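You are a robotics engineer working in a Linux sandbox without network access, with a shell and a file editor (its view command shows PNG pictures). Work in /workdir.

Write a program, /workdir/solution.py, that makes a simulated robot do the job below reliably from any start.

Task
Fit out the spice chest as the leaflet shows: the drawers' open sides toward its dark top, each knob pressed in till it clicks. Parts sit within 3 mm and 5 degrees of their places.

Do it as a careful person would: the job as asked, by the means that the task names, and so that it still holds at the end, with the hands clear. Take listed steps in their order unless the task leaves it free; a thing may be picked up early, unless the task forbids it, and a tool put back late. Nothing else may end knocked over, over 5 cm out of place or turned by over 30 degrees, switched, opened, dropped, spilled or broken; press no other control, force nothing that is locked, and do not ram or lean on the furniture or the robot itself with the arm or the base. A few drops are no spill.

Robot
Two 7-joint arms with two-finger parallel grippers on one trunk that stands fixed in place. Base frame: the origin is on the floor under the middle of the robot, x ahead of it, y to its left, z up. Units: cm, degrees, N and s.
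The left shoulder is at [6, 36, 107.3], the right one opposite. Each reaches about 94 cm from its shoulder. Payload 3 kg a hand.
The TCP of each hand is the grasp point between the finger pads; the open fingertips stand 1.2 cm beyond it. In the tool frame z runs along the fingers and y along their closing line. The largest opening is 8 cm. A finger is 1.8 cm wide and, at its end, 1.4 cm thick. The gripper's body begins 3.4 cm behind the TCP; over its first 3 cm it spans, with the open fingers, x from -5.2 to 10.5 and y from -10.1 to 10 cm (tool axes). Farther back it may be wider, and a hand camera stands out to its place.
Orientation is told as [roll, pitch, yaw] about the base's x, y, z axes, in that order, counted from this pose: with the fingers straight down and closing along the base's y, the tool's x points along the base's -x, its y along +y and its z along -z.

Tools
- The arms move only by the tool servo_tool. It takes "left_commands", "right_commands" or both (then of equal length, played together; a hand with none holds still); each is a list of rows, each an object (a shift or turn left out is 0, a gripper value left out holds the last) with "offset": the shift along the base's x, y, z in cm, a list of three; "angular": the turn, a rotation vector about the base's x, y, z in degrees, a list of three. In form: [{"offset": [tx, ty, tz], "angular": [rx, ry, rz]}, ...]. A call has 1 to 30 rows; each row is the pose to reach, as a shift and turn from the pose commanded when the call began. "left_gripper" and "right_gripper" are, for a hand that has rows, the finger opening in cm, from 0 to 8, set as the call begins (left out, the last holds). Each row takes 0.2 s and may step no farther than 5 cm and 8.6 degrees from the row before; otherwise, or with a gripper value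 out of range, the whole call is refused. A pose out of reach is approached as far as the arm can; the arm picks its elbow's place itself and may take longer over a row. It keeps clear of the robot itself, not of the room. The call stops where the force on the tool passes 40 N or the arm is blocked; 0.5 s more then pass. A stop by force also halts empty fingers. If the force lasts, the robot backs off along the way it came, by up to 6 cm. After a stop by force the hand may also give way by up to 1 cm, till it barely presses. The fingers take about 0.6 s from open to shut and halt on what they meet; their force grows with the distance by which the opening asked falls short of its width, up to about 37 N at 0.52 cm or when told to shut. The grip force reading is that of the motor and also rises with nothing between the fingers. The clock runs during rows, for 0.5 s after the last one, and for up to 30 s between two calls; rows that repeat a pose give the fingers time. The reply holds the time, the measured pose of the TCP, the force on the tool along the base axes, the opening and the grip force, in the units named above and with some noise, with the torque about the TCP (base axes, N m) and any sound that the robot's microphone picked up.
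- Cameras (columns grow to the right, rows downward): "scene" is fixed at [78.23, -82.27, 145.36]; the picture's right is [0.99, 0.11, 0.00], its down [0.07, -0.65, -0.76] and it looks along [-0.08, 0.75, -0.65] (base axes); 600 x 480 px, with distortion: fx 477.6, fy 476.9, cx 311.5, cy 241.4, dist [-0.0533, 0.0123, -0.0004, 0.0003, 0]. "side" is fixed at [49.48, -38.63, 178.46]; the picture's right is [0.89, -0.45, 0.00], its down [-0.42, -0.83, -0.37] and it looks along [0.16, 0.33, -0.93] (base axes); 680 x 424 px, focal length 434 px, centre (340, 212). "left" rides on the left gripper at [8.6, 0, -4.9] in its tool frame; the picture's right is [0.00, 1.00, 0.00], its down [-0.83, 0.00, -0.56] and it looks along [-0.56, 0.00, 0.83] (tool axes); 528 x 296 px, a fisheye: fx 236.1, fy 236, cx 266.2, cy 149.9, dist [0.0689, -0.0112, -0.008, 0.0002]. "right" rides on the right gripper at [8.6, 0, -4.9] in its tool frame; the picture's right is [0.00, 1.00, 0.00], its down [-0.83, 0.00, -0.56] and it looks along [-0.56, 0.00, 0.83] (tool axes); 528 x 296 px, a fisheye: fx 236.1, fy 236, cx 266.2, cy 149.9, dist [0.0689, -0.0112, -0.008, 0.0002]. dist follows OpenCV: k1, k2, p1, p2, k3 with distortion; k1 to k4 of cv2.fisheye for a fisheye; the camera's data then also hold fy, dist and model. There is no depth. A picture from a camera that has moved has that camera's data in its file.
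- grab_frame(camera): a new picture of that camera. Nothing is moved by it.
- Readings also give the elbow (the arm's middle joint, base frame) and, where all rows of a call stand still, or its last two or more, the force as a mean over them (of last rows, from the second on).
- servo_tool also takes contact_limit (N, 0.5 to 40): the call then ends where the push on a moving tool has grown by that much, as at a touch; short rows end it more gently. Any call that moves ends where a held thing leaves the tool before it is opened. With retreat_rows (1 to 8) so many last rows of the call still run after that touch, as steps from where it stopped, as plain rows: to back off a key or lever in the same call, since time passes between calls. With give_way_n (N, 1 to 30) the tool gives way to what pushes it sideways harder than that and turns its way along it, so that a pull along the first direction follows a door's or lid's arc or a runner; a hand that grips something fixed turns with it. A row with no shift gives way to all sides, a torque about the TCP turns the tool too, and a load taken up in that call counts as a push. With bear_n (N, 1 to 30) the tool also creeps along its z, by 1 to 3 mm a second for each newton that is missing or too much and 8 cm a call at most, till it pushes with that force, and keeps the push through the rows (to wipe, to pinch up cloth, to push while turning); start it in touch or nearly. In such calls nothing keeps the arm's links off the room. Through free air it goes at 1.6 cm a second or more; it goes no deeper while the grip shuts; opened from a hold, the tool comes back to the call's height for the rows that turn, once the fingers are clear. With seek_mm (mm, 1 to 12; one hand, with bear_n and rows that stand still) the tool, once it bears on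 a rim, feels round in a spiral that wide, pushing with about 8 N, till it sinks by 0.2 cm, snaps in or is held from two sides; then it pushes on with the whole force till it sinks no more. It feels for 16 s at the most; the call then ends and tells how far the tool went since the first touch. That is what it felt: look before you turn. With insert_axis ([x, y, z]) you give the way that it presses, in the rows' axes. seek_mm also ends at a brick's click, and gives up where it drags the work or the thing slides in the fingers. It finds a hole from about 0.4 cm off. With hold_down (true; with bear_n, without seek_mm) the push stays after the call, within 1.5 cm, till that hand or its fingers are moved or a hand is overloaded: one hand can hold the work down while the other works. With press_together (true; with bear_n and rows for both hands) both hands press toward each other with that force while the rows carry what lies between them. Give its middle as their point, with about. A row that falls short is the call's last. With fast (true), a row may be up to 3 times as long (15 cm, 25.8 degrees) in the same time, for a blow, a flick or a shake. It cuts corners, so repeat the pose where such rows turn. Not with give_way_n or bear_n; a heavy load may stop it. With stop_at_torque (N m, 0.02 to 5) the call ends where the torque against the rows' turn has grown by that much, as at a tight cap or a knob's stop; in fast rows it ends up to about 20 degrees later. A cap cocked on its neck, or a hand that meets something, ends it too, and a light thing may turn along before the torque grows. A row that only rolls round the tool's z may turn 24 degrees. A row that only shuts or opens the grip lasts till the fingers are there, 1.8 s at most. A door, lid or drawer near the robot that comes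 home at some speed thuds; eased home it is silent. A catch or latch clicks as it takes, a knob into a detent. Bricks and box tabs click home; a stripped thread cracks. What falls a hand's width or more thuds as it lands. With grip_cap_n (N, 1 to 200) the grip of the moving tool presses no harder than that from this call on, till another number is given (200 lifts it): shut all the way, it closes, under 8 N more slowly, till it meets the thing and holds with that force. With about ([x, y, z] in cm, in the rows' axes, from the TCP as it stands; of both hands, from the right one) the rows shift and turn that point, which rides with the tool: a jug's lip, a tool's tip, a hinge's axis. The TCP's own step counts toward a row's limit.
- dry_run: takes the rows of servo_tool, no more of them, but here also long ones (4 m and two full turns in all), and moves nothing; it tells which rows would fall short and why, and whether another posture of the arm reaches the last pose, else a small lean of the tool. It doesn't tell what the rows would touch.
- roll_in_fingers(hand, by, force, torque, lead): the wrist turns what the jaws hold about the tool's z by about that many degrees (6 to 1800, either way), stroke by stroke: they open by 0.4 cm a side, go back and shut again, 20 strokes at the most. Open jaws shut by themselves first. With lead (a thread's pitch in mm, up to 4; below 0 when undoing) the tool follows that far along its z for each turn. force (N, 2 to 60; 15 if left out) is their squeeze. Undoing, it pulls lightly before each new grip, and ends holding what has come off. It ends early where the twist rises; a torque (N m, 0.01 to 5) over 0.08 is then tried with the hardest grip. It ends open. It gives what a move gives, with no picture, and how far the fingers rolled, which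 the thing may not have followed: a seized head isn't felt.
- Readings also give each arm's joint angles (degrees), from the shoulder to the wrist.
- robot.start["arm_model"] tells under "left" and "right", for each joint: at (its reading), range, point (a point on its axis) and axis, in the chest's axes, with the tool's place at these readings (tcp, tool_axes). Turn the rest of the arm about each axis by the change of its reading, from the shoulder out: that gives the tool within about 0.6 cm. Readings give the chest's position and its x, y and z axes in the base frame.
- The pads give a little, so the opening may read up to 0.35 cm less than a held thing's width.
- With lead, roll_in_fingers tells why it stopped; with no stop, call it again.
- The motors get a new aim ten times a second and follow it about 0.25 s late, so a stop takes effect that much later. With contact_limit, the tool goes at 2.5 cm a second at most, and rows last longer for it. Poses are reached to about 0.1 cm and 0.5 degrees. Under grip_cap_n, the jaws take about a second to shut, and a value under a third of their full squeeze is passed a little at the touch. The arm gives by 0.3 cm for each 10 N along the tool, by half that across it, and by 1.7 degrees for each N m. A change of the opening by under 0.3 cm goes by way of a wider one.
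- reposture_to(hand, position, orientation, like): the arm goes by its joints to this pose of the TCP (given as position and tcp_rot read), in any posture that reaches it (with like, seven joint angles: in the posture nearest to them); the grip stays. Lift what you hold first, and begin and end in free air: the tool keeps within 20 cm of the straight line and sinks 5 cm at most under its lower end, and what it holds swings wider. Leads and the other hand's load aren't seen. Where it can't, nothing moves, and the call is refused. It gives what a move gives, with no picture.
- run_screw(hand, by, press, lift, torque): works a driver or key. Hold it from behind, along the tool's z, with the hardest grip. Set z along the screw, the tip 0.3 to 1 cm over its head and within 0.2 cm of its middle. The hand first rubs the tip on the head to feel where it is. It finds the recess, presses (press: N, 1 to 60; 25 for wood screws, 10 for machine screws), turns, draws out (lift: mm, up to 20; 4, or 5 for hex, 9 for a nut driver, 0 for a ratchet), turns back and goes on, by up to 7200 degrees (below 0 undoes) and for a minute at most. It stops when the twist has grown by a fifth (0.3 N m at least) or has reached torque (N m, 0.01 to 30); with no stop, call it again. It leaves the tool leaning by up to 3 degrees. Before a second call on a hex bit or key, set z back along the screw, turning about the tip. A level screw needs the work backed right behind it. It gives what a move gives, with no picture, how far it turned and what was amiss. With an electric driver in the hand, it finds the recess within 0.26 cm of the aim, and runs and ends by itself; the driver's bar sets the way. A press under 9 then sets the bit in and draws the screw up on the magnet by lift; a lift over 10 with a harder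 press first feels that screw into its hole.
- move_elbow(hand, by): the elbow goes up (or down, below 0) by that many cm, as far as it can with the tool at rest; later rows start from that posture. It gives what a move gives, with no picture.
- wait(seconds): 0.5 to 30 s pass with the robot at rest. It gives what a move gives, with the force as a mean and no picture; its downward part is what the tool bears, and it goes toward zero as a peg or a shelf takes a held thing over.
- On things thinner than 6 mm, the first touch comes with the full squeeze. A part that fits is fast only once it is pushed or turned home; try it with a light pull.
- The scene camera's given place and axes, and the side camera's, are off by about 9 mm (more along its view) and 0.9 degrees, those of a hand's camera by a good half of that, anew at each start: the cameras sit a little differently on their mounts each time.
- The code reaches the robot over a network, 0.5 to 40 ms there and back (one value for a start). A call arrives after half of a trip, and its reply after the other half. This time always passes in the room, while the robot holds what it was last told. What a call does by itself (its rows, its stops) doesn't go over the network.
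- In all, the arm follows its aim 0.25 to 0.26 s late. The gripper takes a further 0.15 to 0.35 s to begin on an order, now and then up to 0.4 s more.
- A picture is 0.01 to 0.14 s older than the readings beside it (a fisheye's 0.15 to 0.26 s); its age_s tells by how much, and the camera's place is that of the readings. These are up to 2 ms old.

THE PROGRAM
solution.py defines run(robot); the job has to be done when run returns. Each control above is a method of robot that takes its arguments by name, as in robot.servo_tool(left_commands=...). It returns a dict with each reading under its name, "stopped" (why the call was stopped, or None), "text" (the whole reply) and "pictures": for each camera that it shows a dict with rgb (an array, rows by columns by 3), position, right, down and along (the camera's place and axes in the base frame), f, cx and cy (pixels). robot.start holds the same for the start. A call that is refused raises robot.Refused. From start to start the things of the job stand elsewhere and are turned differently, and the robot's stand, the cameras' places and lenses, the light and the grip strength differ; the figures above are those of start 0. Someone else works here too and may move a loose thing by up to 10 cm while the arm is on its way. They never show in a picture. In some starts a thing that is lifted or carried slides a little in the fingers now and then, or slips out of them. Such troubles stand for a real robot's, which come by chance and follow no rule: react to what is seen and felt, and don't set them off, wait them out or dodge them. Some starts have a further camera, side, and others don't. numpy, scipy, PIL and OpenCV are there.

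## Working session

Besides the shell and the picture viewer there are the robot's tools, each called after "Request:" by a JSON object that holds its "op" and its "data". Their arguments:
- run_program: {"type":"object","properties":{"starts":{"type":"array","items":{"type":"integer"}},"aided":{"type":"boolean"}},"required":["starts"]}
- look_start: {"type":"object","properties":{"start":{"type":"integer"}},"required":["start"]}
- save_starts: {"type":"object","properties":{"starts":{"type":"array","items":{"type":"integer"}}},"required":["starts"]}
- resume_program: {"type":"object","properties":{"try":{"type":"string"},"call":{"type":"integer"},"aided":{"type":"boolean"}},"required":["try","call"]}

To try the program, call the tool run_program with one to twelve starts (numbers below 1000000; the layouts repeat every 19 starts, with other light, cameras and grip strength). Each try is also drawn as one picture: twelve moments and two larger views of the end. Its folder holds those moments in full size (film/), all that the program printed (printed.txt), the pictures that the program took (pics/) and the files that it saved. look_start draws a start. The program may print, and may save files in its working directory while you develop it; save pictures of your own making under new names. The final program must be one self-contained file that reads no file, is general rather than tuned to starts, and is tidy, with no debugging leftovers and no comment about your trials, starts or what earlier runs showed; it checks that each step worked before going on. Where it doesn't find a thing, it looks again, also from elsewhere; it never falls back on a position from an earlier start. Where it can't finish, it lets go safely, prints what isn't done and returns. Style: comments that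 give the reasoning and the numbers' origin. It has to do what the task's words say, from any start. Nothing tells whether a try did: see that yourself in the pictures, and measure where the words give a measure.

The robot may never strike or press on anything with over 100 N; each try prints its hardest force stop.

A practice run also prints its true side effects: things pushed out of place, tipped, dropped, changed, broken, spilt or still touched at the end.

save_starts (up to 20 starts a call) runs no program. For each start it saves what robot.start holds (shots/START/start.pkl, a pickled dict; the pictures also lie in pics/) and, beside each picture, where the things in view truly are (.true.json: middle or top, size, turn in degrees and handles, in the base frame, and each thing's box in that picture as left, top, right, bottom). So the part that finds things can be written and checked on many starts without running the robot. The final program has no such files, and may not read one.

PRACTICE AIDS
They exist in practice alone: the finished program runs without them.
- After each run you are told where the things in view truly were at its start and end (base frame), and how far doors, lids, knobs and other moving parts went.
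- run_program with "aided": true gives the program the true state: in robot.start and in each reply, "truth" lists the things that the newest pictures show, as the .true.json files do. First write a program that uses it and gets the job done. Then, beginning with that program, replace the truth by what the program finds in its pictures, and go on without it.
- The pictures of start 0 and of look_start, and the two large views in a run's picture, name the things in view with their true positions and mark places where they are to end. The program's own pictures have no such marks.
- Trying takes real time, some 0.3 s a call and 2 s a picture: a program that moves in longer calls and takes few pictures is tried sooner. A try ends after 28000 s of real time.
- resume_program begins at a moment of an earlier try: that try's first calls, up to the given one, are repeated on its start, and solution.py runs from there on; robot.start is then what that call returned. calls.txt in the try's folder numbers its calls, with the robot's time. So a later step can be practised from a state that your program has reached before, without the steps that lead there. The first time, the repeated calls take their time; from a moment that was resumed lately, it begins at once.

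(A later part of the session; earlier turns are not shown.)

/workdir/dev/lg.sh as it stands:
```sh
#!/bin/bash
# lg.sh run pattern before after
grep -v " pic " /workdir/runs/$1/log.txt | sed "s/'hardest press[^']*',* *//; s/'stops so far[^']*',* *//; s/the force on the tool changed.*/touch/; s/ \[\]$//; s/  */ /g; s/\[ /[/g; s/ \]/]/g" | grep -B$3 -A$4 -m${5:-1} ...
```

View /workdir/runs/028_start109/film.png

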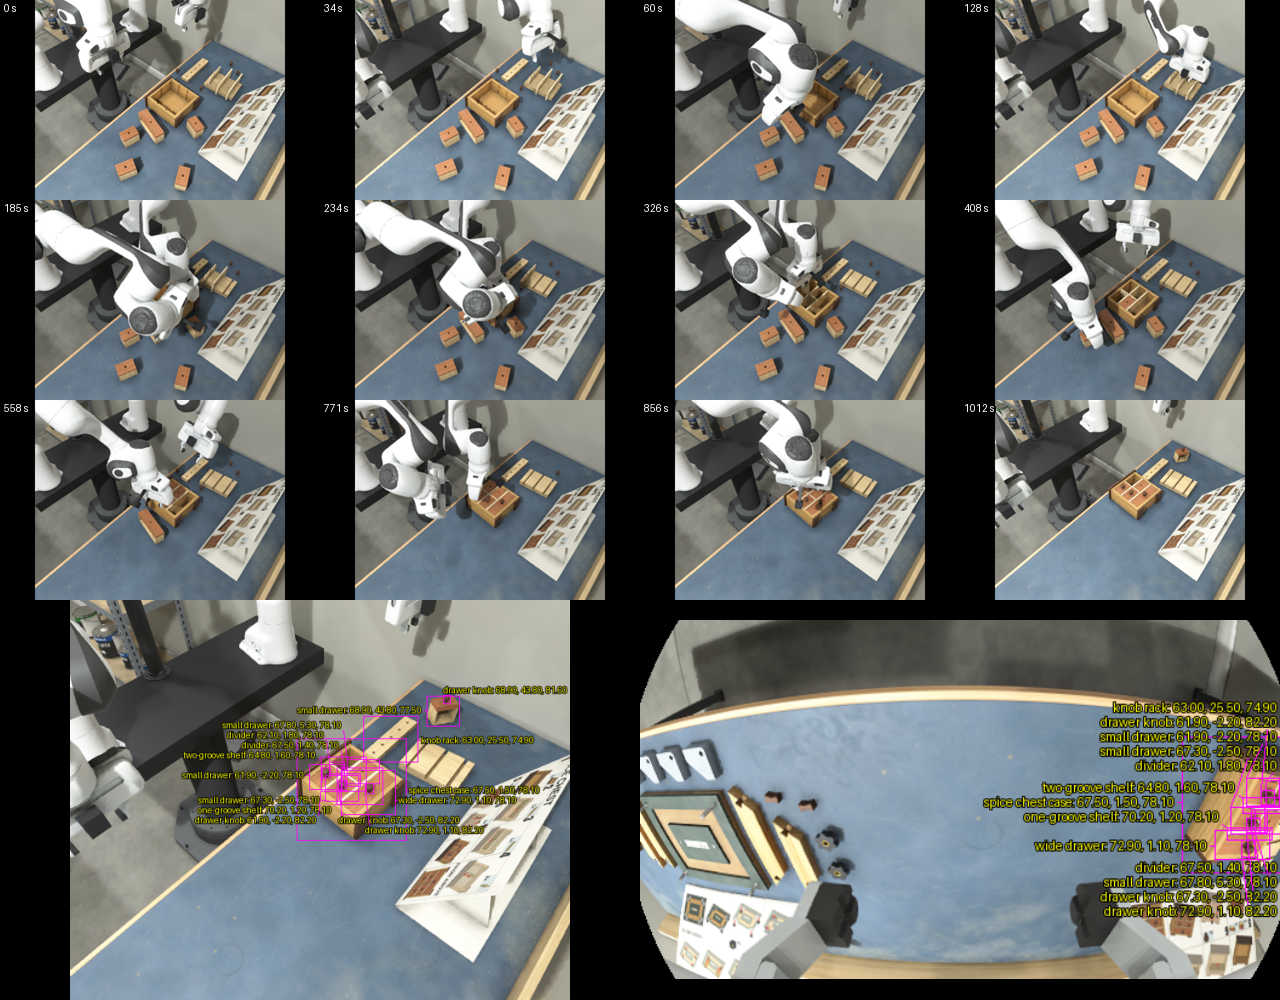

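```bash
cd /workdir && W=230 dev/lg.sh 028_start109 "grasp left knob@\[83" 0 75; cat src/50_arm.py
```

```text
>> grasp left knob@[83.3 39. 75.5] cost 0.4 w 1.8 at [83.33 38.97 76.75] [0. -0. -110.]
#555 798.5 l n12 {'gripper': 3.3} [83.24 38.65 84.18] [0.2 0. -109.8] F [-1.4 0.6 0.] o 3.33 
#556 799.3 l n0 {'by': 20} [83.25 38.65 84.19] [0.2 0.1 -109.9] F [0.2 -0.3 0.2] o 3.33 ['left hand out of reach, approached as far as the arm can: row 1']
<< confirm knob@[83.3 38.9 75.5] = 0.84 moved [-0.02 -0.1] 0.3
#559 801.8 l n4 [83.46 39.19 79.14] [-0.1 -0.2 -109.] F [0.6 -0.2 0.3] o 3.33 
#561 803.6 l n1 [83.26 38.94 79.24] [-0.1 -0.2 -109.] F [0.4 0.1 -0.2] o 3.33 
#563 806.5 l n7 {'t_limit': 5} [83.22 38.96 76.45] [0. 0.2 -109.5] F [0.5 0.2 0.3] o 3.33 
<< confirm knob@[83.3 38.9 75.5] = 0.62 moved [0. 0.01] -0.2
#566 808.8 l n1 {'gripper': 0.0} [83.23 38.95 76.47] [0.1 0.2 -109.5] F [0.5 -0.8 -0.2] o 1.78 
#567 810.3 l n5 [83.3 38.79 79.05] [0.1 0.2 -109.5] F [0.7 -0.1 -0.5] o 1.78 
>> insert left [3.95 5.4 6.68]
#568 812.0 l n6 [78.34 29.37 87.94] [0. 0.4 -127.8] F [0.1 -0.1 -0.8] o 1.78 
#569 814.4 l n9 [64.21 0.98 86.19] [-0.1 -0.1 177.3] F [0.2 -0.3 0.4] o 1.78 
#570 816.6 r n8 {'gripper': 8.0} [72.1 -12.86 99.42] [0. -21.9 120.1] F [0.4 0.6 -0.8] o 7.98 
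#571 817.4 r n0 {'by': 20} [72.11 -12.88 99.51] [-0.1 -22. 120.1] F [-0.8 1. -0.3] o 7.98 ['right hand out of reach, approached as far as the arm can: row 1']
<< watch left [64.17 1.1 83.43] = True 
<< confirm case@[69.3 -3.1 78.1] = 0.90 moved [-0.02 -0.01] -0.2
<< gauge left True = 0.72 hold [0.33 0.01 -0.6 0.01 -2.45 0.] case [-0.02 -0.] -0.2 in case [3.82 5.07 10.04]
#576 821.6 l n3 [64.04 1.15 83.9] [-0.1 2.4 177.3] F [0.3 -0.6 0.7] o 1.78 
#578 823.3 l n1 [63.95 1.08 83.97] [-0.1 2.4 177.3] F [-0.2 -0.6 -0.9] o 1.78 
#580 826.0 l n11 {'t_limit': 2.5} [63.96 1. 83.79] [-0.1 2.4 177.3] F [-0.3 0.2 0.1] o 1.78 ["stopped in row 6 (left hand): touch
#581 828.5 l n1 {'bear_n': 4, 'seek_mm': 4, 'rt_axis': [0, 0, -1]} [64.05 1.01 83.14] [-0.1 2.2 177.3] F [1.3 0.1 1.2] o 1.78 ['the left tool went since the first touch: [0.11, 0.03, -0.57]', 'heard: snap', 'stopped in row 1 (left
<< enter left 0.90 0 = False 
#582 829.9 l n4 [63.96 0.98 85.77] [-0.2 2.4 177.3] F [-0.2 0.2 0.3] o 1.78 
<< confirm case@[69.3 -3.1 78.1] = 0.84 moved [-0.03 -0.] 0.2
<< gauge left True = 0.64 hold [0.01 -0.01 0. 0.02 0.09 0.] case [-0.03 0.] 0.2 in case [3.84 5.18 9.63]
#587 833.6 l n1 [64.01 1.13 84.02] [-0.1 2.4 177.4] F [1.2 0.3 0.9] o 1.78 
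#589 835.3 l n1 [64.01 1.12 84.02] [-0.2 2.4 177.4] F [2.9 0.3 -0.1] o 1.78 
#591 837.0 l n1 [63.92 1.05 84.03] [-0.2 2.4 177.4] F [2.7 1.3 -0.6] o 1.78 
#592 838.4 l n11 {'t_limit': 2.5} [63.84 0.97 83.84] [-0.1 2.3 177.4] F [0.7 -0.7 -1.6] o 1.78 ["stopped in row 4 (left hand): touch
#593 855.7 l n1 {'bear_n': 4, 'seek_mm': 4, 'rt_axis': [0, 0, -1]} [63.88 0.94 83.14] [-0.1 2.2 176.2] F [1.5 1.3 1.6] o 1.78 ['the left tool went since the first touch: [0.04, -0.04, -0.53]']
<< enter left 0.90 1 = False 
#594 857.0 l n4 [63.82 0.72 85.72] [-0.3 2.1 177.1] F [-0.4 2.5 -1.] o 1.78 
<< confirm case@[68.8 -3.4 78.1] = 0.79 moved [-0.46 -0.33] -1.7
<< gauge left True = 0.64 hold [-0.04 -0. -0.03 0.02 -0.52 0.] case [-0.53 -0.32] -1.6 in case [3.77 4.96 9.6]
#599 860.7 l n1 [63.53 0.88 84.04] [0.3 3. 175.5] F [3.2 0.7 0.7] o 1.78 
#601 864.1 l n11 {'t_limit': 2.5} [63.57 0.84 83.17] [0.3 2.8 175.5] F [0.4 0.1 0.6] o 1.78 ["stopped in row 10 (left hand): touch
#602 881.3 l n1 {'bear_n': 4, 'seek_mm': 4, 'rt_axis': [0, 0, -1]} [63.47 0.89 83.12] [0.5 3. 176.2] F [-0.6 0.4 3.4] o 1.74 ['the left tool went since the first touch: [-0.04, 0.03, -0.04]']
<< enter left 0.90 2 = False 
#603 882.6 l n4 [63.53 0.91 85.53] [0.5 2.9 175.2] F [-0.3 0. -0.9] o 1.74 
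<< confirm case@[68.3 -3.7 78.1] = 0.81 moved [-0.5 -0.29] -3.6
<< gauge left True = 0.71 hold [0.03 0.01 -0.08 -0. 0.12 0.] case [-0.52 -0.28] -3.6 in case [3.9 4.98 9.49]
#608 886.5 l n3 [63.27 0.8 83.81] [0. 2.9 171.6] F [2.2 1. 1.] o 1.78 
#610 889.0 l n11 {'t_limit': 2.5} [63.29 0.82 83.59] [0. 2.7 171.5] F [1.6 -0.8 -2.6] o 1.78 ["stopped in row 5 (left hand): touch
#611 906.7 l n1 {'bear_n': 4, 'seek_mm': 4, 'rt_axis': [0, 0, -1]} [63.27 0.73 83.11] [-0.1 2.7 170.7] F [-1.3 2.9 3.8] o 1.78 ['the left tool went since the first touch: [0.03, -0.07, -0.11]']
<< enter left 0.90 3 = False 
#612 908.0 l n4 [63.21 0.69 85.45] [-0.2 2.7 170.7] F [0.4 1.1 -0.6] o 1.78 
!! MISHAP insert the knob does not go in [68.25 -3.72 78.08]
>> review [68.25 -3.72 78.08]
#613 911.6 l n15 [59.35 21.54 96.34] [1.2 -0.2 -82.7] F [-0.2 -0.6 -0.4] o 1.78 
#614 914.3 l n11 [56.11 37.9 102.79] [0.1 0. 0.] F [0.6 0.7 -1.2] o 1.79 
#615 917.9 r n15 {'gripper': 8.0} [66.19 -4.2 99.37] [10.1 2.9 19.4] F [0.4 -0.1 0.7] o 7.98 
#616 919.0 r n0 {'by': 20} [66.2 -4.19 99.4] [10.1 2.9 19.6] F [0. -1.4 0.3] o 7.98 ['right hand out of reach, approached as far as the arm can: row 1']
#617 921.4 r n9 [62.58 1.14 99.32] [0.1 3.8 -39.9] F [-0.7 0.2 -0.3] o 7.98 
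#618 922.2 r n0 {'by': 20} [62.59 1.1 99.34] [0.1 3.8 -39.7] F [0.9 -0.1 0.2] o 7.98 ['right hand out of reach, approached as far as the arm can: row 1']
#621 926.8 r n15 {'gripper': 8.0} [64.57 -10.13 99.35] [0.1 4. 59.9] F [0. 0.9 0.1] o 7.98 
<< confirm case@[68.3 -3.7 78.1] = 0.18 moved [0. 0.] 0.0
<< confirm knob@[61. 9.9 75.5] = 0.14 moved [0. 0.] 0.0
#624 930.2 r n7 {'gripper': 8.0} [61.43 -6.14 99.32] [-0.1 3.8 20.] F [0.7 0.6 -0.3] o 7.98 
#627 934.8 r n15 {'gripper': 8.0} [66.13 -0.61 99.16] [-2.2 7.5 124.3] F [-0.5 0.1 0.3] o 7.98 
#628 938.0 r n13 [70.26 4.08 99.09] [14.8 7.1 -144.8] F [-0.6 -0.4 -0.2] o 7.98 
#629 938.8 r n0 {'by': 20} [70.27 4.07 99.11] [14.8 7.2 -144.9] F [-0.5 0.6 0.2] o 7.98 ['right hand out of reach, approached as far as the arm can: row 1']
#632 942.8 r n12 {'gripper': 8.0} [73.66 -8.45 99.28] [-0.1 4. 139.9] F [0.1 0.4 0.] o 7.98 
<< confirm case@[67.5 1.5 78.1] = 0.94 moved [-0.12 0.01] 2.2
<< confirm case@[67.6 1.4 78.1] = 0.39 moved [-0.05 -0.02] 1.7
<< confirm case@[67.5 1.5 78.1] = 0.63 moved [-0.1 0.01] 2.2
<< confirm case@[67.6 1.5 78.1] = 0.44 moved [-0.02 0.04] 1.9
<< confirm case@[58.4 1.9 78.1] = 0.22 moved [0. 0.] 0.0
<< confirm case@[58.4 1.9 78.1] = 0.26 moved [0. 0.] 0.0
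<< confirm case@[58.4 1.9 78.1] = 0.21 moved [0. 0.] 0.0
<< confirm case@[58.4 1.9 78.1] = 0.26 moved [0. 0.] 0.0
<< confirm case@[59.2 11.1 78.1] = 0.09 moved [0. 0.] 0.0
<< confirm case@[59.2 11.1 78.1] = 0.10 moved [0. 0.] 0.0
<< confirm case@[59.2 11.1 78.1] = 0.11 moved [0. 0.] 0.0
<< confirm case@[59.2 11.1 78.1] = 0.12 moved [0. 0.] 0.0
STOCK c(67.5,1.5,86) r(63.0,25.6,90) r(78.5,25.2,94) k(61.1,13.6,178,t179)
# ---------------------------------------------------------------------------------------------
# Arms
# ---------------------------------------------------------------------------------------------
DOWNWARD = pose(turn=(0, 180, 0))  # the tool at roll, pitch and yaw 0
ROW_SHIFT, ROW_TURN = 4.6, 8.0  # a little under what servo_tool allows for one row
MOST_SWIVEL = np.radians(10)  # takes the elbow up to 4 cm aside


class Mishap(Exception):
    """A step did not go as planned.  The things round `place` have to be looked at again."""

    def __init__(self, message, place=None):
        super().__init__(message)
        self.place = place


def tool_pose(position, yaw, lean=(0, 0)):
    """Fingers down, turned by `yaw`, then leant by a rotation vector about the base's x and y."""
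    return pose(position, (*lean, 0)) @ pose(turn=(0, 0, yaw)) @ DOWNWARD


def tool_angles(side, tool):
    """The lean and yaw of tool_pose(), with the yaw unwound to the turn that this arm would make."""
    up = -tool[:3, 2]
    lean = unit(np.array([-up[1], up[0]])) * np.degrees(np.arccos(np.clip(up[2], -1, 1)))
    yaw = yaw_of(pose(turn=(*-lean, 0)) @ tool @ DOWNWARD)
    outward = tool[:3, 3] - SHOULDER[side]
    middle = np.degrees(np.arctan2(outward[1], outward[0])) + ROLL_MIDDLE[side] + posture(side, tool)[1]
    return np.r_[lean, middle + wrapped(yaw - middle)]


def drawn_back(tools, distance):
    return tools @ pose((0, 0, -distance))


def backed_off(tool, distance):
    """The tool drawn off a thing between its fingers, as steeply upward as they allow."""
    return shifted(tool, distance * unit(UP - tool[2, 1] * tool[:3, 1]))


def raised(side, tool, height):
    """The tool lifted to a height, and drawn toward the shoulder as far as its reach then demands."""
    tool = shifted(tool, max(0.0, height - tool[2, 3]) * UP)
    inward = unit((SHOULDER[side] - tool[:3, 3]) * [1, 1, 0])
    return shifted(tool, 1.1 * max(0.0, stretch(side, tool) - STRETCH - 0.1) * inward)


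def between(first, second, share):
    step = pose(turn=share * turn_between(first, second))
    result = step @ first
    result[:3, 3] = first[:3, 3] + share * (second[:3, 3] - first[:3, 3])
    return result


def nearest_on(path, frame):
    """The pose along a path of poses that comes nearest to this one's place."""
    points = np.array(path)[:, :3, 3]
    legs = np.diff(points, axis=0)
    shares = np.clip(((frame[:3, 3] - points[:-1]) * legs).sum(axis=1) / ((legs ** 2).sum(axis=1) + 1e-9), 0, 1)
    k = np.linalg.norm(points[:-1] + shares[:, None] * legs - frame[:3, 3], axis=1).argmin()
    return between(path[k], path[k + 1], shares[k])


class Hand:
    """One arm: its last readings, the pose that it was last told, and what it holds."""

    def __init__(self, robot, side):
        self.robot, self.side, self.camera, self.other = robot, side, Camera(), None
        self.held, self.hold, self.width = None, None, 0.0  # a thing, its pose in the tool frame, its width there
        self.failures = []  # tool poses at which something went wrong
        self.clicked = False  # since this was last cleared
        self.cramped = False  # the arm has got into a posture in which its joints run out of travel
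        self.read(robot.start)
        self.aim = self.tool.copy()

    def read(self, reply):
        self.reply = reply
        self.tool = np.eye(4)
        self.tool[:3, :3] = Rotation.from_euler('xyz', reply[self.side + '_tcp_rot'], degrees=True).as_matrix()
        self.tool[:3, 3] = reply[self.side + '_position']
        self.tool = self.tool @ DOWNWARD
        self.swivel = swivel_of(self.side, self.tool, reply[self.side + '_elbow'])
        # The first and the fifth joint stay within 90 degrees, unless the shoulder or the wrist has flipped over.
        flipped = np.abs(reply[self.side + '_joint angles'])[[0, 4]].max() > 110
        self.cramped |= flipped or 'at its end' in reply['text']
        self.opening = reply[self.side + '_opening']
        self.clicked |= 'snap' in reply['text']
        if self.held:
            thing, before = self.held, self.held.middle
            thing.pose = self.tool @ self.hold
            if self.opening < self.width - 0.35 or 'left the tool' in reply['text']:
                self.held, self.aim, thing.lost = None, self.tool.copy(), True
                way = before - thing.middle  # the hand has gone on by some 10 cm before a loss is noticed
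                thing.pose = shifted(thing.pose, min(10, np.linalg.norm(way)) * unit(way))
                thing.pose[2, 3] += TABLE - thing.corners[:, 2].min()
                raise Mishap(f'the {thing.kind} slipped out of the fingers', thing.middle)

    def call(self, control, **arguments):
        try:
            self.read(control(**arguments))
        except self.robot.Refused as refusal:
            raise Mishap(f'a move was refused: {refusal}') from None

    def send(self, poses, opening=None, **options):
        rows = {self.side + '_commands': [
            {'offset': (row[:3, 3] - self.aim[:3, 3]).tolist(), 'angular': turn_between(self.aim, row).tolist()}
            for row in poses]}
        if opening is not None:
            rows[self.side + '_gripper'] = float(opening)
        self.call(self.robot.servo_tool, **rows, **options)

    def back_out(self, path):
        """A link of the arm has met something, which the force on the tool does not show: go back a
        few rows along the path at once."""
        passed = np.linalg.norm((np.array(path) - self.tool) * [10, 10, 10, 1], axis=(1, 2)).argmin()
        self.failures.append(path[-1])
        self.aim = self.tool.copy()
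        self.send(self.route([path[max(0, passed - 4)]], 0.8, self.aim)[:30])
        self.aim = self.tool.copy()
        raise Mishap(f'the {self.side} arm has touched something', drawn_back(self.tool, 12)[:3, 3])

    def play(self, poses, opening=None, **options):
        """Send poses as rows.  Returns why the arm stopped early, or None."""
        for start in range(0, len(poses), 30):
            part = poses[start:start + 30]
            self.send(part, opening, **options)
            stopped, text = self.reply['stopped'], self.reply['text']
            if stopped and 'blocked' in stopped:
                self.back_out([self.aim] + part)
            if "on the row's line" in text:
                self.aim = nearest_on([self.aim] + part, self.tool)
            elif stopped or 'bear_n' in options or 'out of reach' in text:  # the robot now counts from where it is
                self.aim = self.tool.copy()
            else:
                self.aim = part[-1].copy()
                continue
            return stopped if stopped or start + 30 >= len(poses) else self.move(poses[-1], **options)
        return None

    def route(self, stops, pace, here):
        """Rows from a pose through the stops, easing in and out of each leg."""
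        rows = []
        for stop in stops:
            first, last = (np.r_[frame[:3, 3], tool_angles(self.side, frame)] for frame in (here, stop))
            change = last - first
            turn = np.linalg.norm(change[3:5]) + abs(change[5])
            count = int(np.ceil(max(np.linalg.norm(change[:3]) / ROW_SHIFT, turn / ROW_TURN, 1e-3) / pace))
            shares = [1] if count == 1 else (np.arange(count + 1) + 0.5).clip(0, count) / count
            for share in shares:
                state = first + share * change
                rows.append(tool_pose(state[:3], state[5], state[3:5]))
            here = stop
        return rows

    def move(self, *stops, pace=1.0, **options):
        return self.play(self.route(stops, pace, self.aim), **options)

    def roam(self, stops, opening, wall):
        """A long move.  As the wrist turns, the arm lets its elbow drift aside by up to 1 cm a row, toward
        the wall or down onto the things.  So it goes in stages, and the elbow is raised in between."""
        rows = self.route(stops, 1.0, self.aim)
        while rows:
            count = int(max(4, gaps(self.solids(), wall, 15.0)[0]))
            if stopped := self.play(rows[:count], opening):
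                return stopped
            if abs(self.swivel) > MOST_SWIVEL:
                self.call(self.robot.move_elbow, hand=self.side, by=20)
            rows, opening = self.route(rows[count:count + 1], 1.05, self.aim) + rows[count + 1:], None
        return None

    def uncramp(self):
        """Go by the joints to the posture of the start, high above the bench and far from the wall."""
        self.move(raised(self.side, self.aim, 102))
        self.call(self.robot.reposture_to, hand=self.side, position=[60, SHOULDER[self.side][1] / 2, 106],
                  orientation=[0, 0, 0], like=list(self.robot.start[self.side + '_joint angles']))
        self.aim, self.cramped = self.tool.copy(), False

    def pause(self):
        """Let the arm come to rest.  Rows count from the pose last commanded, which is not reported,
        so `aim` is drawn toward the readings: only in part where sticking joints explain the miss."""
        self.read(self.robot.wait(seconds=0.5))
        shift, turn = self.tool[:3, 3] - self.aim[:3, 3], turn_between(self.aim, self.tool)
        self.aim = between(self.aim, self.tool, 0.3 if np.linalg.norm(shift) < 0.3 and np.linalg.norm(turn) < 1 else 1)

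    def settle(self, target):
        """Go to a pose as exactly as the joints allow."""
        self.move(target, pace=0.4)
        for _ in range(2):
            self.pause()
            if np.linalg.norm(target[:2, 3] - self.tool[:2, 3]) < 0.12:
                break
            self.move(target)

    def creep(self, depth, force):
        """Straight down until a touch.  A stop acts 0.25 s late, so the rows are only 1 mm long."""
        steps = np.linspace(0, depth, min(30, int(np.ceil(depth / 0.1))) + 1)[1:]
        return self.play([shifted(self.aim, -step * UP) for step in steps], contact_limit=force)

    def set_opening(self, opening):
        return self.play([self.aim], opening=opening)

    def look(self):
        """A picture, once the arm has come to rest: it is up to 0.26 s older than its readings."""
        self.pause()
        picture = self.robot.grab_frame(camera=self.side)['pictures'][self.side]
        return View(picture, self.camera, (self.tool, self.opening), (self.other.tool, self.other.opening))

    def reluctance(self, tools):
        """An added cost for tool poses at or under those that have failed, so that another way is tried."""
        cost = 0.0
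        for failure in self.failures:
            near = np.linalg.norm((tools[..., :3, 3] - failure[:3, 3]) * [1, 1, 0.15], axis=-1) < 2.5
            cost = cost + 2 * near * ((tools[..., :3, :3] * failure[:3, :3]).sum(axis=(-1, -2)) > 2.9)
        return cost

    def solids(self, tools=None, opening=None):
        """The arm and what it holds: where it is, or at other poses with the elbow raised."""
        tools, swivel = (self.tool[None], self.swivel) if tools is None else (np.array(tools), 0.0)
        parts = [arm_solids(self.side, tools, max(self.opening, opening or 0), swivel)]
        if self.held:
            parts.append(solids(self.held.bounds, tools @ self.hold))
        return np.concatenate(parts, axis=1)
```

View /workdir/runs/027_start113/film.png

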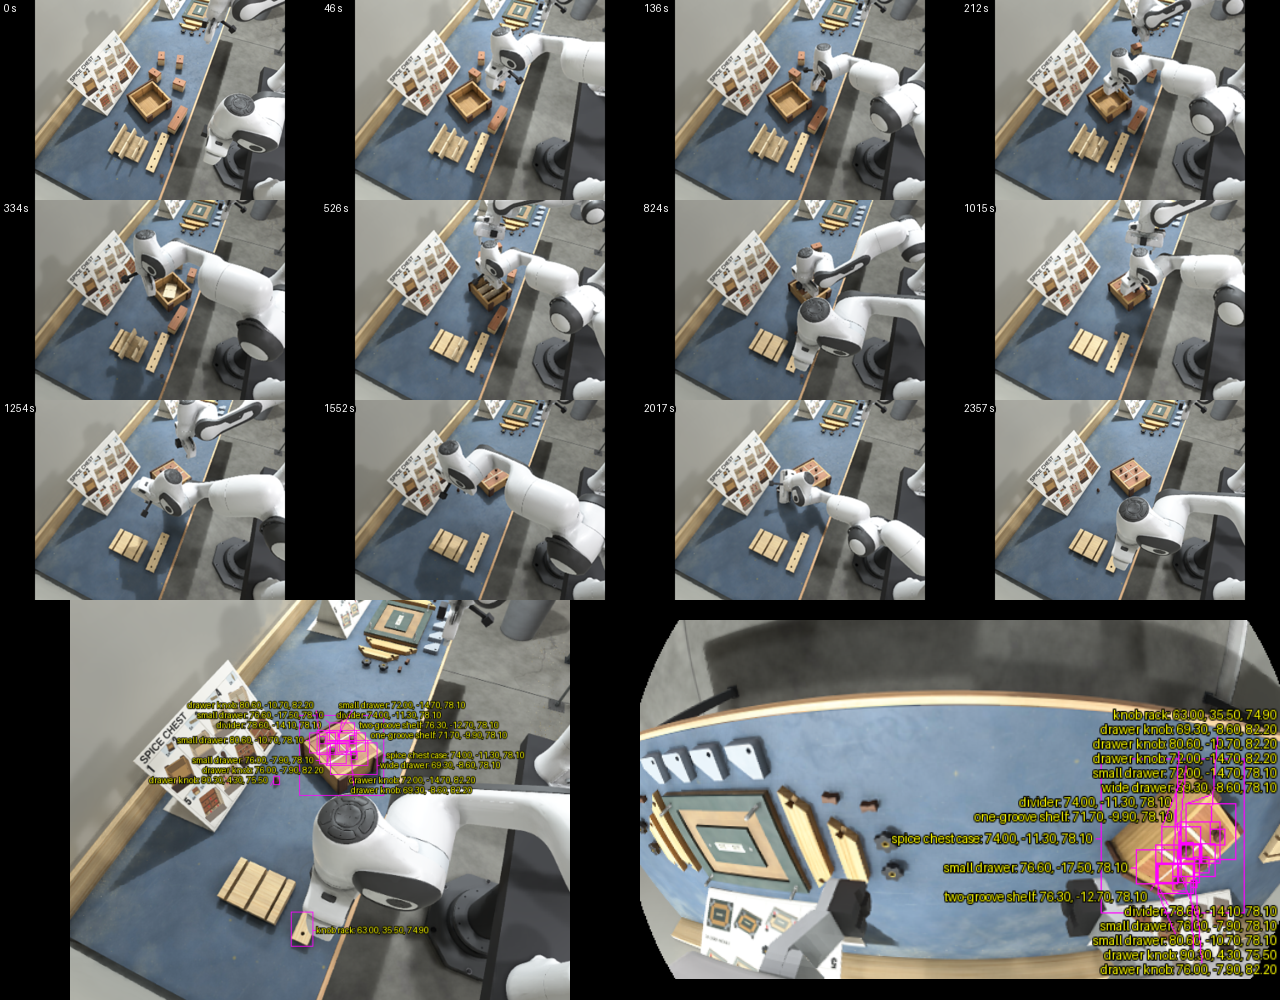

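```bash
cd /workdir && cat src/60_grips.py; sed -n 268,298p src/80_job.py
```

```text
# ---------------------------------------------------------------------------------------------
# Choosing grips and viewpoints
# ---------------------------------------------------------------------------------------------
TILTS = np.radians(np.arange(-60, 61, 7.5))
PAD = np.array([[x, 0, z] for x in (-0.6, 0, 0.6) for z in (-0.4, 0, 0.4, 0.8)])  # points well within a finger pad
PAD_CORNERS = np.array([[x, 0, 1.0] for x in (-0.7, 0.7)])  # all that a leaning finger gets onto a flat board


def frame_of(origin, closing, ahead):
    result = np.eye(4)
    result[:3, :3], result[:3, 3] = np.array([np.cross(closing, ahead), closing, ahead]).T, origin
    return result


def fan(origin, closing, inward, tilts=TILTS):
    """Tool poses at one point, tilted about the closing line, and both ways round."""
    return [frame_of(origin, way * closing, np.cos(tilt) * inward + np.sin(tilt) * np.cross(closing, inward))
            for tilt in tilts for way in (-1, 1)]


def board_grips(thing):
    """Across any side that fits between the fingers, from any of the four faces in between."""
    axes, tools, widths, costs = np.eye(3), [], [], []
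    for closing, outer, along in itertools.permutations(range(3)):
        if thing.half[closing] > 3.65:
            continue
        furthest = max(0.0, thing.half[along] - 0.9)
        for side, shift, depth in itertools.product((-1, 1), np.unique(np.linspace(-furthest, furthest, 7)),
                                                    (-1.0, -0.8, -0.55, -0.2, 0.2, 0.6, 1.0)):
            origin = thing.centre + side * (thing.half[outer] - depth) * axes[outer] + shift * axes[along]
            poses = fan(origin, axes[closing], -side * axes[outer])
            tools += poses
            widths += [2 * thing.half[closing]] * len(poses)
            # Best is the middle, across the thickness, with the pads just all on the wood.
            costs += [0.2 * abs(shift) + 0.8 * abs(depth - 0.6) + 1.5 * (closing != 1)] * len(poses)
    tools, widths, costs = np.array(tools), np.array(widths), np.array(costs)

    def touching(spots):
        """How many of these spots lie on wood, on the finger that has fewer."""
        pads = spots + np.multiply.outer(np.outer((-1, 1), widths / 2 - 0.25), axes[1])[..., None, :]
        pads = pads @ tools[:, :3, :3].transpose(0, 2, 1) + tools[:, None, :3, 3]
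        on_wood = depth_in(thing.shape.boxes, pads.reshape(-1, 3)).max(axis=1) > 0
        return on_wood.reshape(pads.shape[:3]).sum(axis=2).min(axis=0)

    area = touching(PAD)
    keep = (area >= 3) | (touching(PAD_CORNERS) > 0) & (widths > 1) & (thing.kind in BOARDS)
    keep &= gaps(solids(HAND[~FINGERS], tools), solids_of([thing]), 0.6) > 0.4
    return tools[keep], widths[keep], (costs + 0.06 * (len(PAD) - area) + 1.0 * (area < 3))[keep]


def knob_grips(thing):
    """Across the head, which may lie a little beyond the middle of the pads."""
    tools, costs = [], []
    for angle in np.radians(np.arange(0, 180, 15)):
        for tool in fan((0, 0, HEAD), np.array([np.cos(angle), np.sin(angle), 0]), -UP, np.radians(np.arange(-165, 166, 7.5))):
            for aside, short in ((0, 0.15), (0, 0.45), (0, 0.75), (-0.35, 0.7), (0.35, 0.7)):
                tools.append(tool @ pose((aside, 0, -short)))
                costs.append(2 * short ** 2 + 2 * abs(aside))
    return np.array(tools), np.full(len(tools), 2 * HEAD_RADIUS), np.array(costs)


def case_grips(thing):
    """Across a wall, clear of its grooves and of the feet; or, as when it is full, across a foot or
    the strip of the top that stands proud of the walls."""
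    ways = []
    for normal, inner, outer in (((1, 0, 0), 7.6, 8.8), ((-1, 0, 0), 7.6, 8.8), ((0, -1, 0), 7.7, 8.9), ((0, 1, 0), 7.7, 9.83)):
        ways += [(np.multiply(normal, (inner + outer) / 2) + shift * np.cross(UP, normal) + (RIM - 0.8) * UP,
                  normal, outer - inner, 0.1 * abs(shift)) for shift in (-4.2, 0, 4.2)]
    ways += [((x, 9.365, RIM + FINGERTIP + 0.12), (0, 1, 0), 0.93, 2 + 0.1 * abs(x)) for x in (-7, -3.5, 0, 3.5, 7)]
    ways += [((x, -9.95, RIM - 0.8), (1, 0, 0), 3.56, 2) for x in (-7.02, 7.02)]
    grips = [(tool, width, cost) for origin, closing, width, cost in ways
             for tool in fan(origin, np.array(closing, float), -UP, TILTS[5:-5])]
    return tuple(map(np.array, zip(*grips)))


@functools.cache
def grips_of(kind):
    """The ways to hold a kind of thing: tool poses in its frame, its width there, and their costs."""
    return {'knob': knob_grips, 'case': case_grips}.get(kind, board_grips)(Thing(kind, np.eye(4)))


def opening_for(width):
    return np.minimum(8.0, width + 1.5)


# Where each hand waits, and the room that it then takes from the other one, which has to pass under it.
PARKED = {'left': tool_pose((56, 38, 103), 0), 'right': tool_pose((54, -50, 103), 0)}
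TAKEN = {side: grown(arm_solids(other, np.array([shifted(PARKED[other], -drop * UP) for drop in (0, 8)]), 8.0), 2.0).reshape(-1, 5, 3)
         for side, other in (('left', 'right'), ('right', 'left'))}


def crowding(side, tools, widths, obstacles):
    """What nearness to other things costs a hand that is about to shut, or has just opened."""
    arms = arm_solids(side, tools, opening_for(widths))
    gap = gaps(arms, obstacles, 0.8)
    return np.where((gap < 0) | (gaps(arms, np.concatenate([BENCH_TOP, TAKEN[side]]), 0.1) < 0), np.inf, 2 * (1 - gap / 0.8) ** 2)


# Tool poses with the fingertips at the origin.
POKES = np.array([tool_pose((0, 0, 0), yaw, lean * level_pose(0, 0, 0, angle)[:2, 0]) @ pose((0, 0, -FINGERTIP))
                  for yaw in range(0, 360, 15) for lean in (0, 15, 30, 45) for angle in range(0, 360 if lean else 1, 45)])


def poking(hand, tools, obstacles):
    """What tool poses cost a hand with shut fingers."""
    return strain(hand.side, tools) + crowding(hand.side, tools, np.full(len(tools), -1.5), obstacles)


# `pick` and `grip` are tool poses in the thing's frame: before and after the fingers shut.
Plan = collections.namedtuple('Plan', 'cost hand thing pick grip width goal')


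class Holds:
    """The grips by which a hand can take a thing where it is, or the one in which it has it.  With
    `ends`, only those in which it could be brought to one of these poses, turned about the vertical."""

    def __init__(self, hand, thing, obstacles, ends=None):
        self.hand, self.thing, self.obstacles = hand, thing, obstacles
        if hand.held is thing:
            self.picks = self.grips = inverse(hand.hold)[None]
            self.widths, self.costs = np.array([hand.width]), np.zeros(1)
            return
        grips, widths, costs = grips_of(thing.kind)
        picks = grips
        if thing.kind in STEPS and thing.kind != 'knob' and upright_stretch(hand.side, thing.middle) > STRETCH - 1:
            # Leaning adds reach.  A part may be taken askew, since it tips into line as the fingers shut;
            # a board has 6 degrees of play in the rest.
            some = np.flatnonzero((widths < 5) & (costs < 1))
            for skew in (-4, 4) if thing.kind in BOARDS else (-10, -5, 5, 10):
                picks = np.concatenate([picks, grips[some] @ pose(turn=(skew, 0, 0))])
                grips, widths = np.concatenate([grips, grips[some]]), np.r_[widths, widths[some]]
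                costs = np.r_[costs, costs[some] + 0.25 * abs(skew)]
        tools = thing.pose @ picks
        costs = costs + strain(hand.side, tools) + hand.reluctance(tools)
        if ends is not None:
            costs[(np.array(ends)[:, 2, :3] @ grips[:, :3, 2].T).min(axis=0) > -np.cos(np.radians(MOST_LEAN))] = np.inf
        open_ = np.isfinite(costs)
        costs[open_] += crowding(hand.side, tools[open_], widths[open_], obstacles)
        keep = np.isfinite(costs)
        self.picks, self.grips, self.widths, self.costs = picks[keep], grips[keep], widths[keep], costs[keep]

    def best(self, goals, extra=0.0, spare=0.0, most_lean=MOST_LEAN):
        """The cheapest grip that also brings the thing to one of the goals, or at least to `spare`
        above it.  `extra` is each goal's own cost."""
        side = self.hand.side
        tools = shifted(np.array(goals)[:, None] @ self.grips, spare * UP)
        costs = self.costs + strain(side, tools, most_lean) + self.hand.reluctance(tools) + np.reshape(extra, (-1, 1))
        costs = np.where(stretch(side, shifted(tools, 6 * UP)) > STRETCH, np.inf, costs).ravel()  # it comes from above
        tools, order, best = tools.reshape(-1, 4, 4), np.argsort(costs), None
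        for start in range(0, min(3000, np.isfinite(costs).sum()), 150):
            batch = order[start:start + 150]
            if best and costs[batch[0]] >= best.cost:
                break
            total = costs[batch] + crowding(side, tools[batch], self.widths[batch % len(self.grips)], self.obstacles)
            if total.min() < (best.cost if best else np.inf):
                goal, k = divmod(batch[total.argmin()], len(self.grips))
                best = Plan(total.min(), self.hand, self.thing, self.picks[k], self.grips[k], self.widths[k], goals[goal])
        return best


def cheapest(plans):
    return min(filter(None, plans), key=lambda plan: plan.cost, default=None)


def meeting(part, tools, obstacles, place):
    """The cost and pose of the best way for a part to be in both hands near a place: both lean alike,
    toward each other.  `tools` gives, for each hand, its grip and opening."""
    left, right = (tools[hand][0][:3, 2] for hand in sorted(tools, key=lambda hand: hand.side))
    middle = frame_of(np.mean([grip[:3, 3] for grip, _ in tools.values()], axis=0), unit(right - left), unit(left + right))
    frames = np.array([tool_pose(place + shift, yaw, (0, -lean)) for yaw in range(-75, 76, 15) for lean in (0, 15)
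                       for shift in itertools.product((0, 5), (-8, 0, 8), (0, 4, 8))]) @ inverse(middle)
    costs, arms = 0.1 * (frames[:, :3, 3] - place)[:, 2], {}
    for hand, (grip, opening) in tools.items():
        costs += strain(hand.side, frames @ grip) + 0.01 * strain(hand.side, drawn_back(frames @ grip, 8))
        costs += hand.reluctance(frames @ grip)
        arms[hand] = arm_solids(hand.side, frames @ grip, opening)
        costs[gaps(np.concatenate([arms[hand], solids(part.bounds, frames)], axis=1), obstacles) < 2.5] = np.inf
    for k in np.argsort(costs)[:min(20, np.isfinite(costs).sum())]:
        # One hand has to come and the other to go, each along its own axis.
        if all((gaps(arm_solids(hand.side, np.array([drawn_back(frames[k] @ grip, back) for back in (0, 4, 8)]), opening),
                     arms[hand.other][k]) > [1.5, 1.5, 2.5]).all() for hand, (grip, opening) in tools.items()):
            return costs[k], frames[k]
    return np.inf, None


def passing(holds, seats, place):
    """Plans for the giver and the taker that pass a part on in the air, into a grip that can bring it
    to one of the seats, or at least stand it upright."""
    part, giver, taker = holds.thing, holds.hand, holds.hand.other
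    grips, widths, costs = grips_of(part.kind)
    tools = np.array(seats)[:, None] @ grips
    lean = posture(taker.side, tools)[2].min(axis=0)
    costs = costs + np.minimum(strain(taker.side, tools, 32).min(axis=0), np.where(lean < 46, 4 + (lean / 25) ** 2, np.inf))
    useful = np.argsort(costs)[:min(600, np.isfinite(costs).sum())]
    hands = [solids(hand_boxes(opening_for(widths[useful])), drawn_back(grips[useful], back)) for back in (0, 4, 8)]
    pairs = []
    for k in np.argsort(holds.costs)[:60]:
        apart = np.degrees(np.arccos(np.clip(grips[useful, :3, 2] @ holds.grips[k, :3, 2], -1, 1)))
        room = gaps(np.concatenate(hands, axis=1), solids(hand_boxes(opening_for(holds.widths[k])), holds.grips[k]))
        total = holds.costs[k] + costs[useful] + 2 * (apart / 50) ** 2 - 0.5 * room
        total[(room < 1.5) | (apart < 45) | (apart > 2 * MOST_LEAN)] = np.inf
        pairs += [(total[n], k, useful[n]) for n in np.argsort(total)[:3] if np.isfinite(total[n])]
    options = []
    for total, k, n in sorted(pairs)[:30]:
        both = {giver: (holds.grips[k], opening_for(holds.widths[k])), taker: (grips[n], opening_for(widths[n]))}
        cost, frame = meeting(part, both, holds.obstacles, place)
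        if frame is not None:
            cost += holds.costs[k] + costs[n]
            options.append((Plan(cost, giver, part, holds.picks[k], holds.grips[k], holds.widths[k], frame),
                            Plan(cost, taker, part, grips[n], grips[n], widths[n], frame)))
    return min(options, key=lambda plans: plans[0].cost, default=None)


def view_table():
    """Places for a hand camera round a target at the origin, and tool poses that aim it there."""
    mount = frame_of((8.6, 0, -4.9), unit(np.array([-0.83, 0, -0.56])), unit(np.array([-0.56, 0, 0.83])))
    eyes, tools = [], []
    for azimuth, zenith, distance in itertools.product(range(0, 360, 20), (12, 30, 44, 56, 64), (21, 26, 31, 37)):
        sight = level_pose(0, 0, 0, azimuth) @ pose(turn=(0, zenith, 0)) @ pose((0, 0, distance)) @ DOWNWARD
        eyes.append(sight[:3, 3])
        tools.append([sight @ pose(turn=(0, 0, roll)) @ inverse(mount) for roll in range(0, 360, 30)])
    return np.array(eyes), np.array(tools)


EYES, VIEW_TOOLS = view_table()
CLUTTER = block(45, 130, -130, 80, TABLE, TABLE + 10)  # where anything may be, even unseen


def viewpoint(hand, target, merits, obstacles):
    """The cost and tool pose of this hand's best view of a target, given a merit for each of EYES."""
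    tools = shifted(VIEW_TOOLS, target)
    way = np.linalg.norm(tools[..., :3, 3] - hand.tool[:3, 3], axis=-1)
    way += 0.1 * np.abs(posture(hand.side, tools)[1] - posture(hand.side, hand.tool)[1])
    across = ramp(-np.sign(SHOULDER[hand.side][1]) * tools[..., 1, 3], 20, 40)  # it would fence the other arm in
    costs = (0.08 * strain(hand.side, tools, 50) + hand.reluctance(tools) + 0.004 * way + 2 * across - merits[:, None]).ravel()
    tools, order = tools.reshape(-1, 4, 4), np.argsort(costs)
    for start in range(0, np.isfinite(costs).sum(), 100):
        batch = order[start:start + 100]
        clear = batch[gaps(hand.solids(tools[batch], 8.0), np.concatenate([obstacles, CLUTTER, TAKEN[hand.side]])) > 2.0]
        if len(clear):
            return costs[clear[0]], tools[clear[0]]
    return np.inf, None


        """Poses in which a part could be left, with their costs: spot by spot, the best first."""
        part = holds[0].thing
        spots = np.array([[x, y, TABLE] for x in range(58, 82, 2) for y in range(-48, 49, 2)], float)
        if part.kind == 'knob' and rank == 0 and tilt_of(part.pose) > 45:
            # The hand that rights a knob ends with its camera below it, so this takes a raised place.
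            spots = to_world(self.rest.pose, [[x, y, self.rest.shape.high[2]] for x in (-4, 0, 4) for y in (-3, 3)])
        tops = to_world(self.case.pose, [place[:3, 3] + DEPTH * UP for place in self.vacant(part.kind)])
        lean = 6 * (rank > 0)  # the hand that is to turn it will lean, and needs more room and reach
        beyond = {hand: np.maximum(0, upright_stretch(hand.side, spots + 2 * part.half[2] * UP) - STRETCH + 2 + lean) / (1 + lean)
                  for hand in self.hands}
        way = np.linalg.norm(spots[:, :2] - part.middle[:2], axis=1)
        costs = (0.03 * way + np.min([beyond[hold.hand] for hold in holds], axis=0)
                 + np.min([beyond[hand] + 0.3 * max(0, upright_stretch(hand.side, tops).min() - STRETCH) for hand in beyond], axis=0))
        if rank == 3:  # only worth it if it opens new ways: elsewhere, and best where both hands reach
            costs += 9 * (way < 8) + 2 * np.max(list(beyond.values()), axis=0)
        turns = np.array([level_pose(0, 0, -TABLE, yaw) @ stance for stance in part.stances(rank) for yaw in range(0, 360, 45)])
        frames = shifted(np.tile(turns, (len(spots), 1, 1, 1)), spots[:, None])
        shapes = solids(part.bounds, shifted(frames, 2.6 * (spots[:, None, 2:] > TABLE + 1) * UP).reshape(-1, 4, 4))
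        others = np.concatenate([holds[0].obstacles, grown(self.walls, 2 + lean), reserved])
        room = gaps(shapes, others, 6.0 + lean / 2).reshape(len(spots), -1)
        front = (shapes[:, 0, 3, 0] - (np.abs(shapes[:, 0, :3, 0]) * shapes[:, 0, 4]).sum(axis=1)).reshape(room.shape)
        costs = np.where((room > 2.5) & (front > self.front + 4), costs[:, None] + 0.5 * (room.max() - room), np.inf)
        symmetries = part.symmetries() if rank or part.kind != 'knob' else [np.eye(4)]
        for _ in range(12):
            best = costs.min(axis=1).argmin()
            free = np.isfinite(costs[best])
            if free.any():
                yield (frames[best, free, None] @ symmetries).reshape(-1, 4, 4), np.repeat(costs[best, free], len(symmetries))
            costs[np.linalg.norm(spots - spots[best], axis=1) < 4.5] = np.inf

    def staging(self, holds, ranks, reserved):
```

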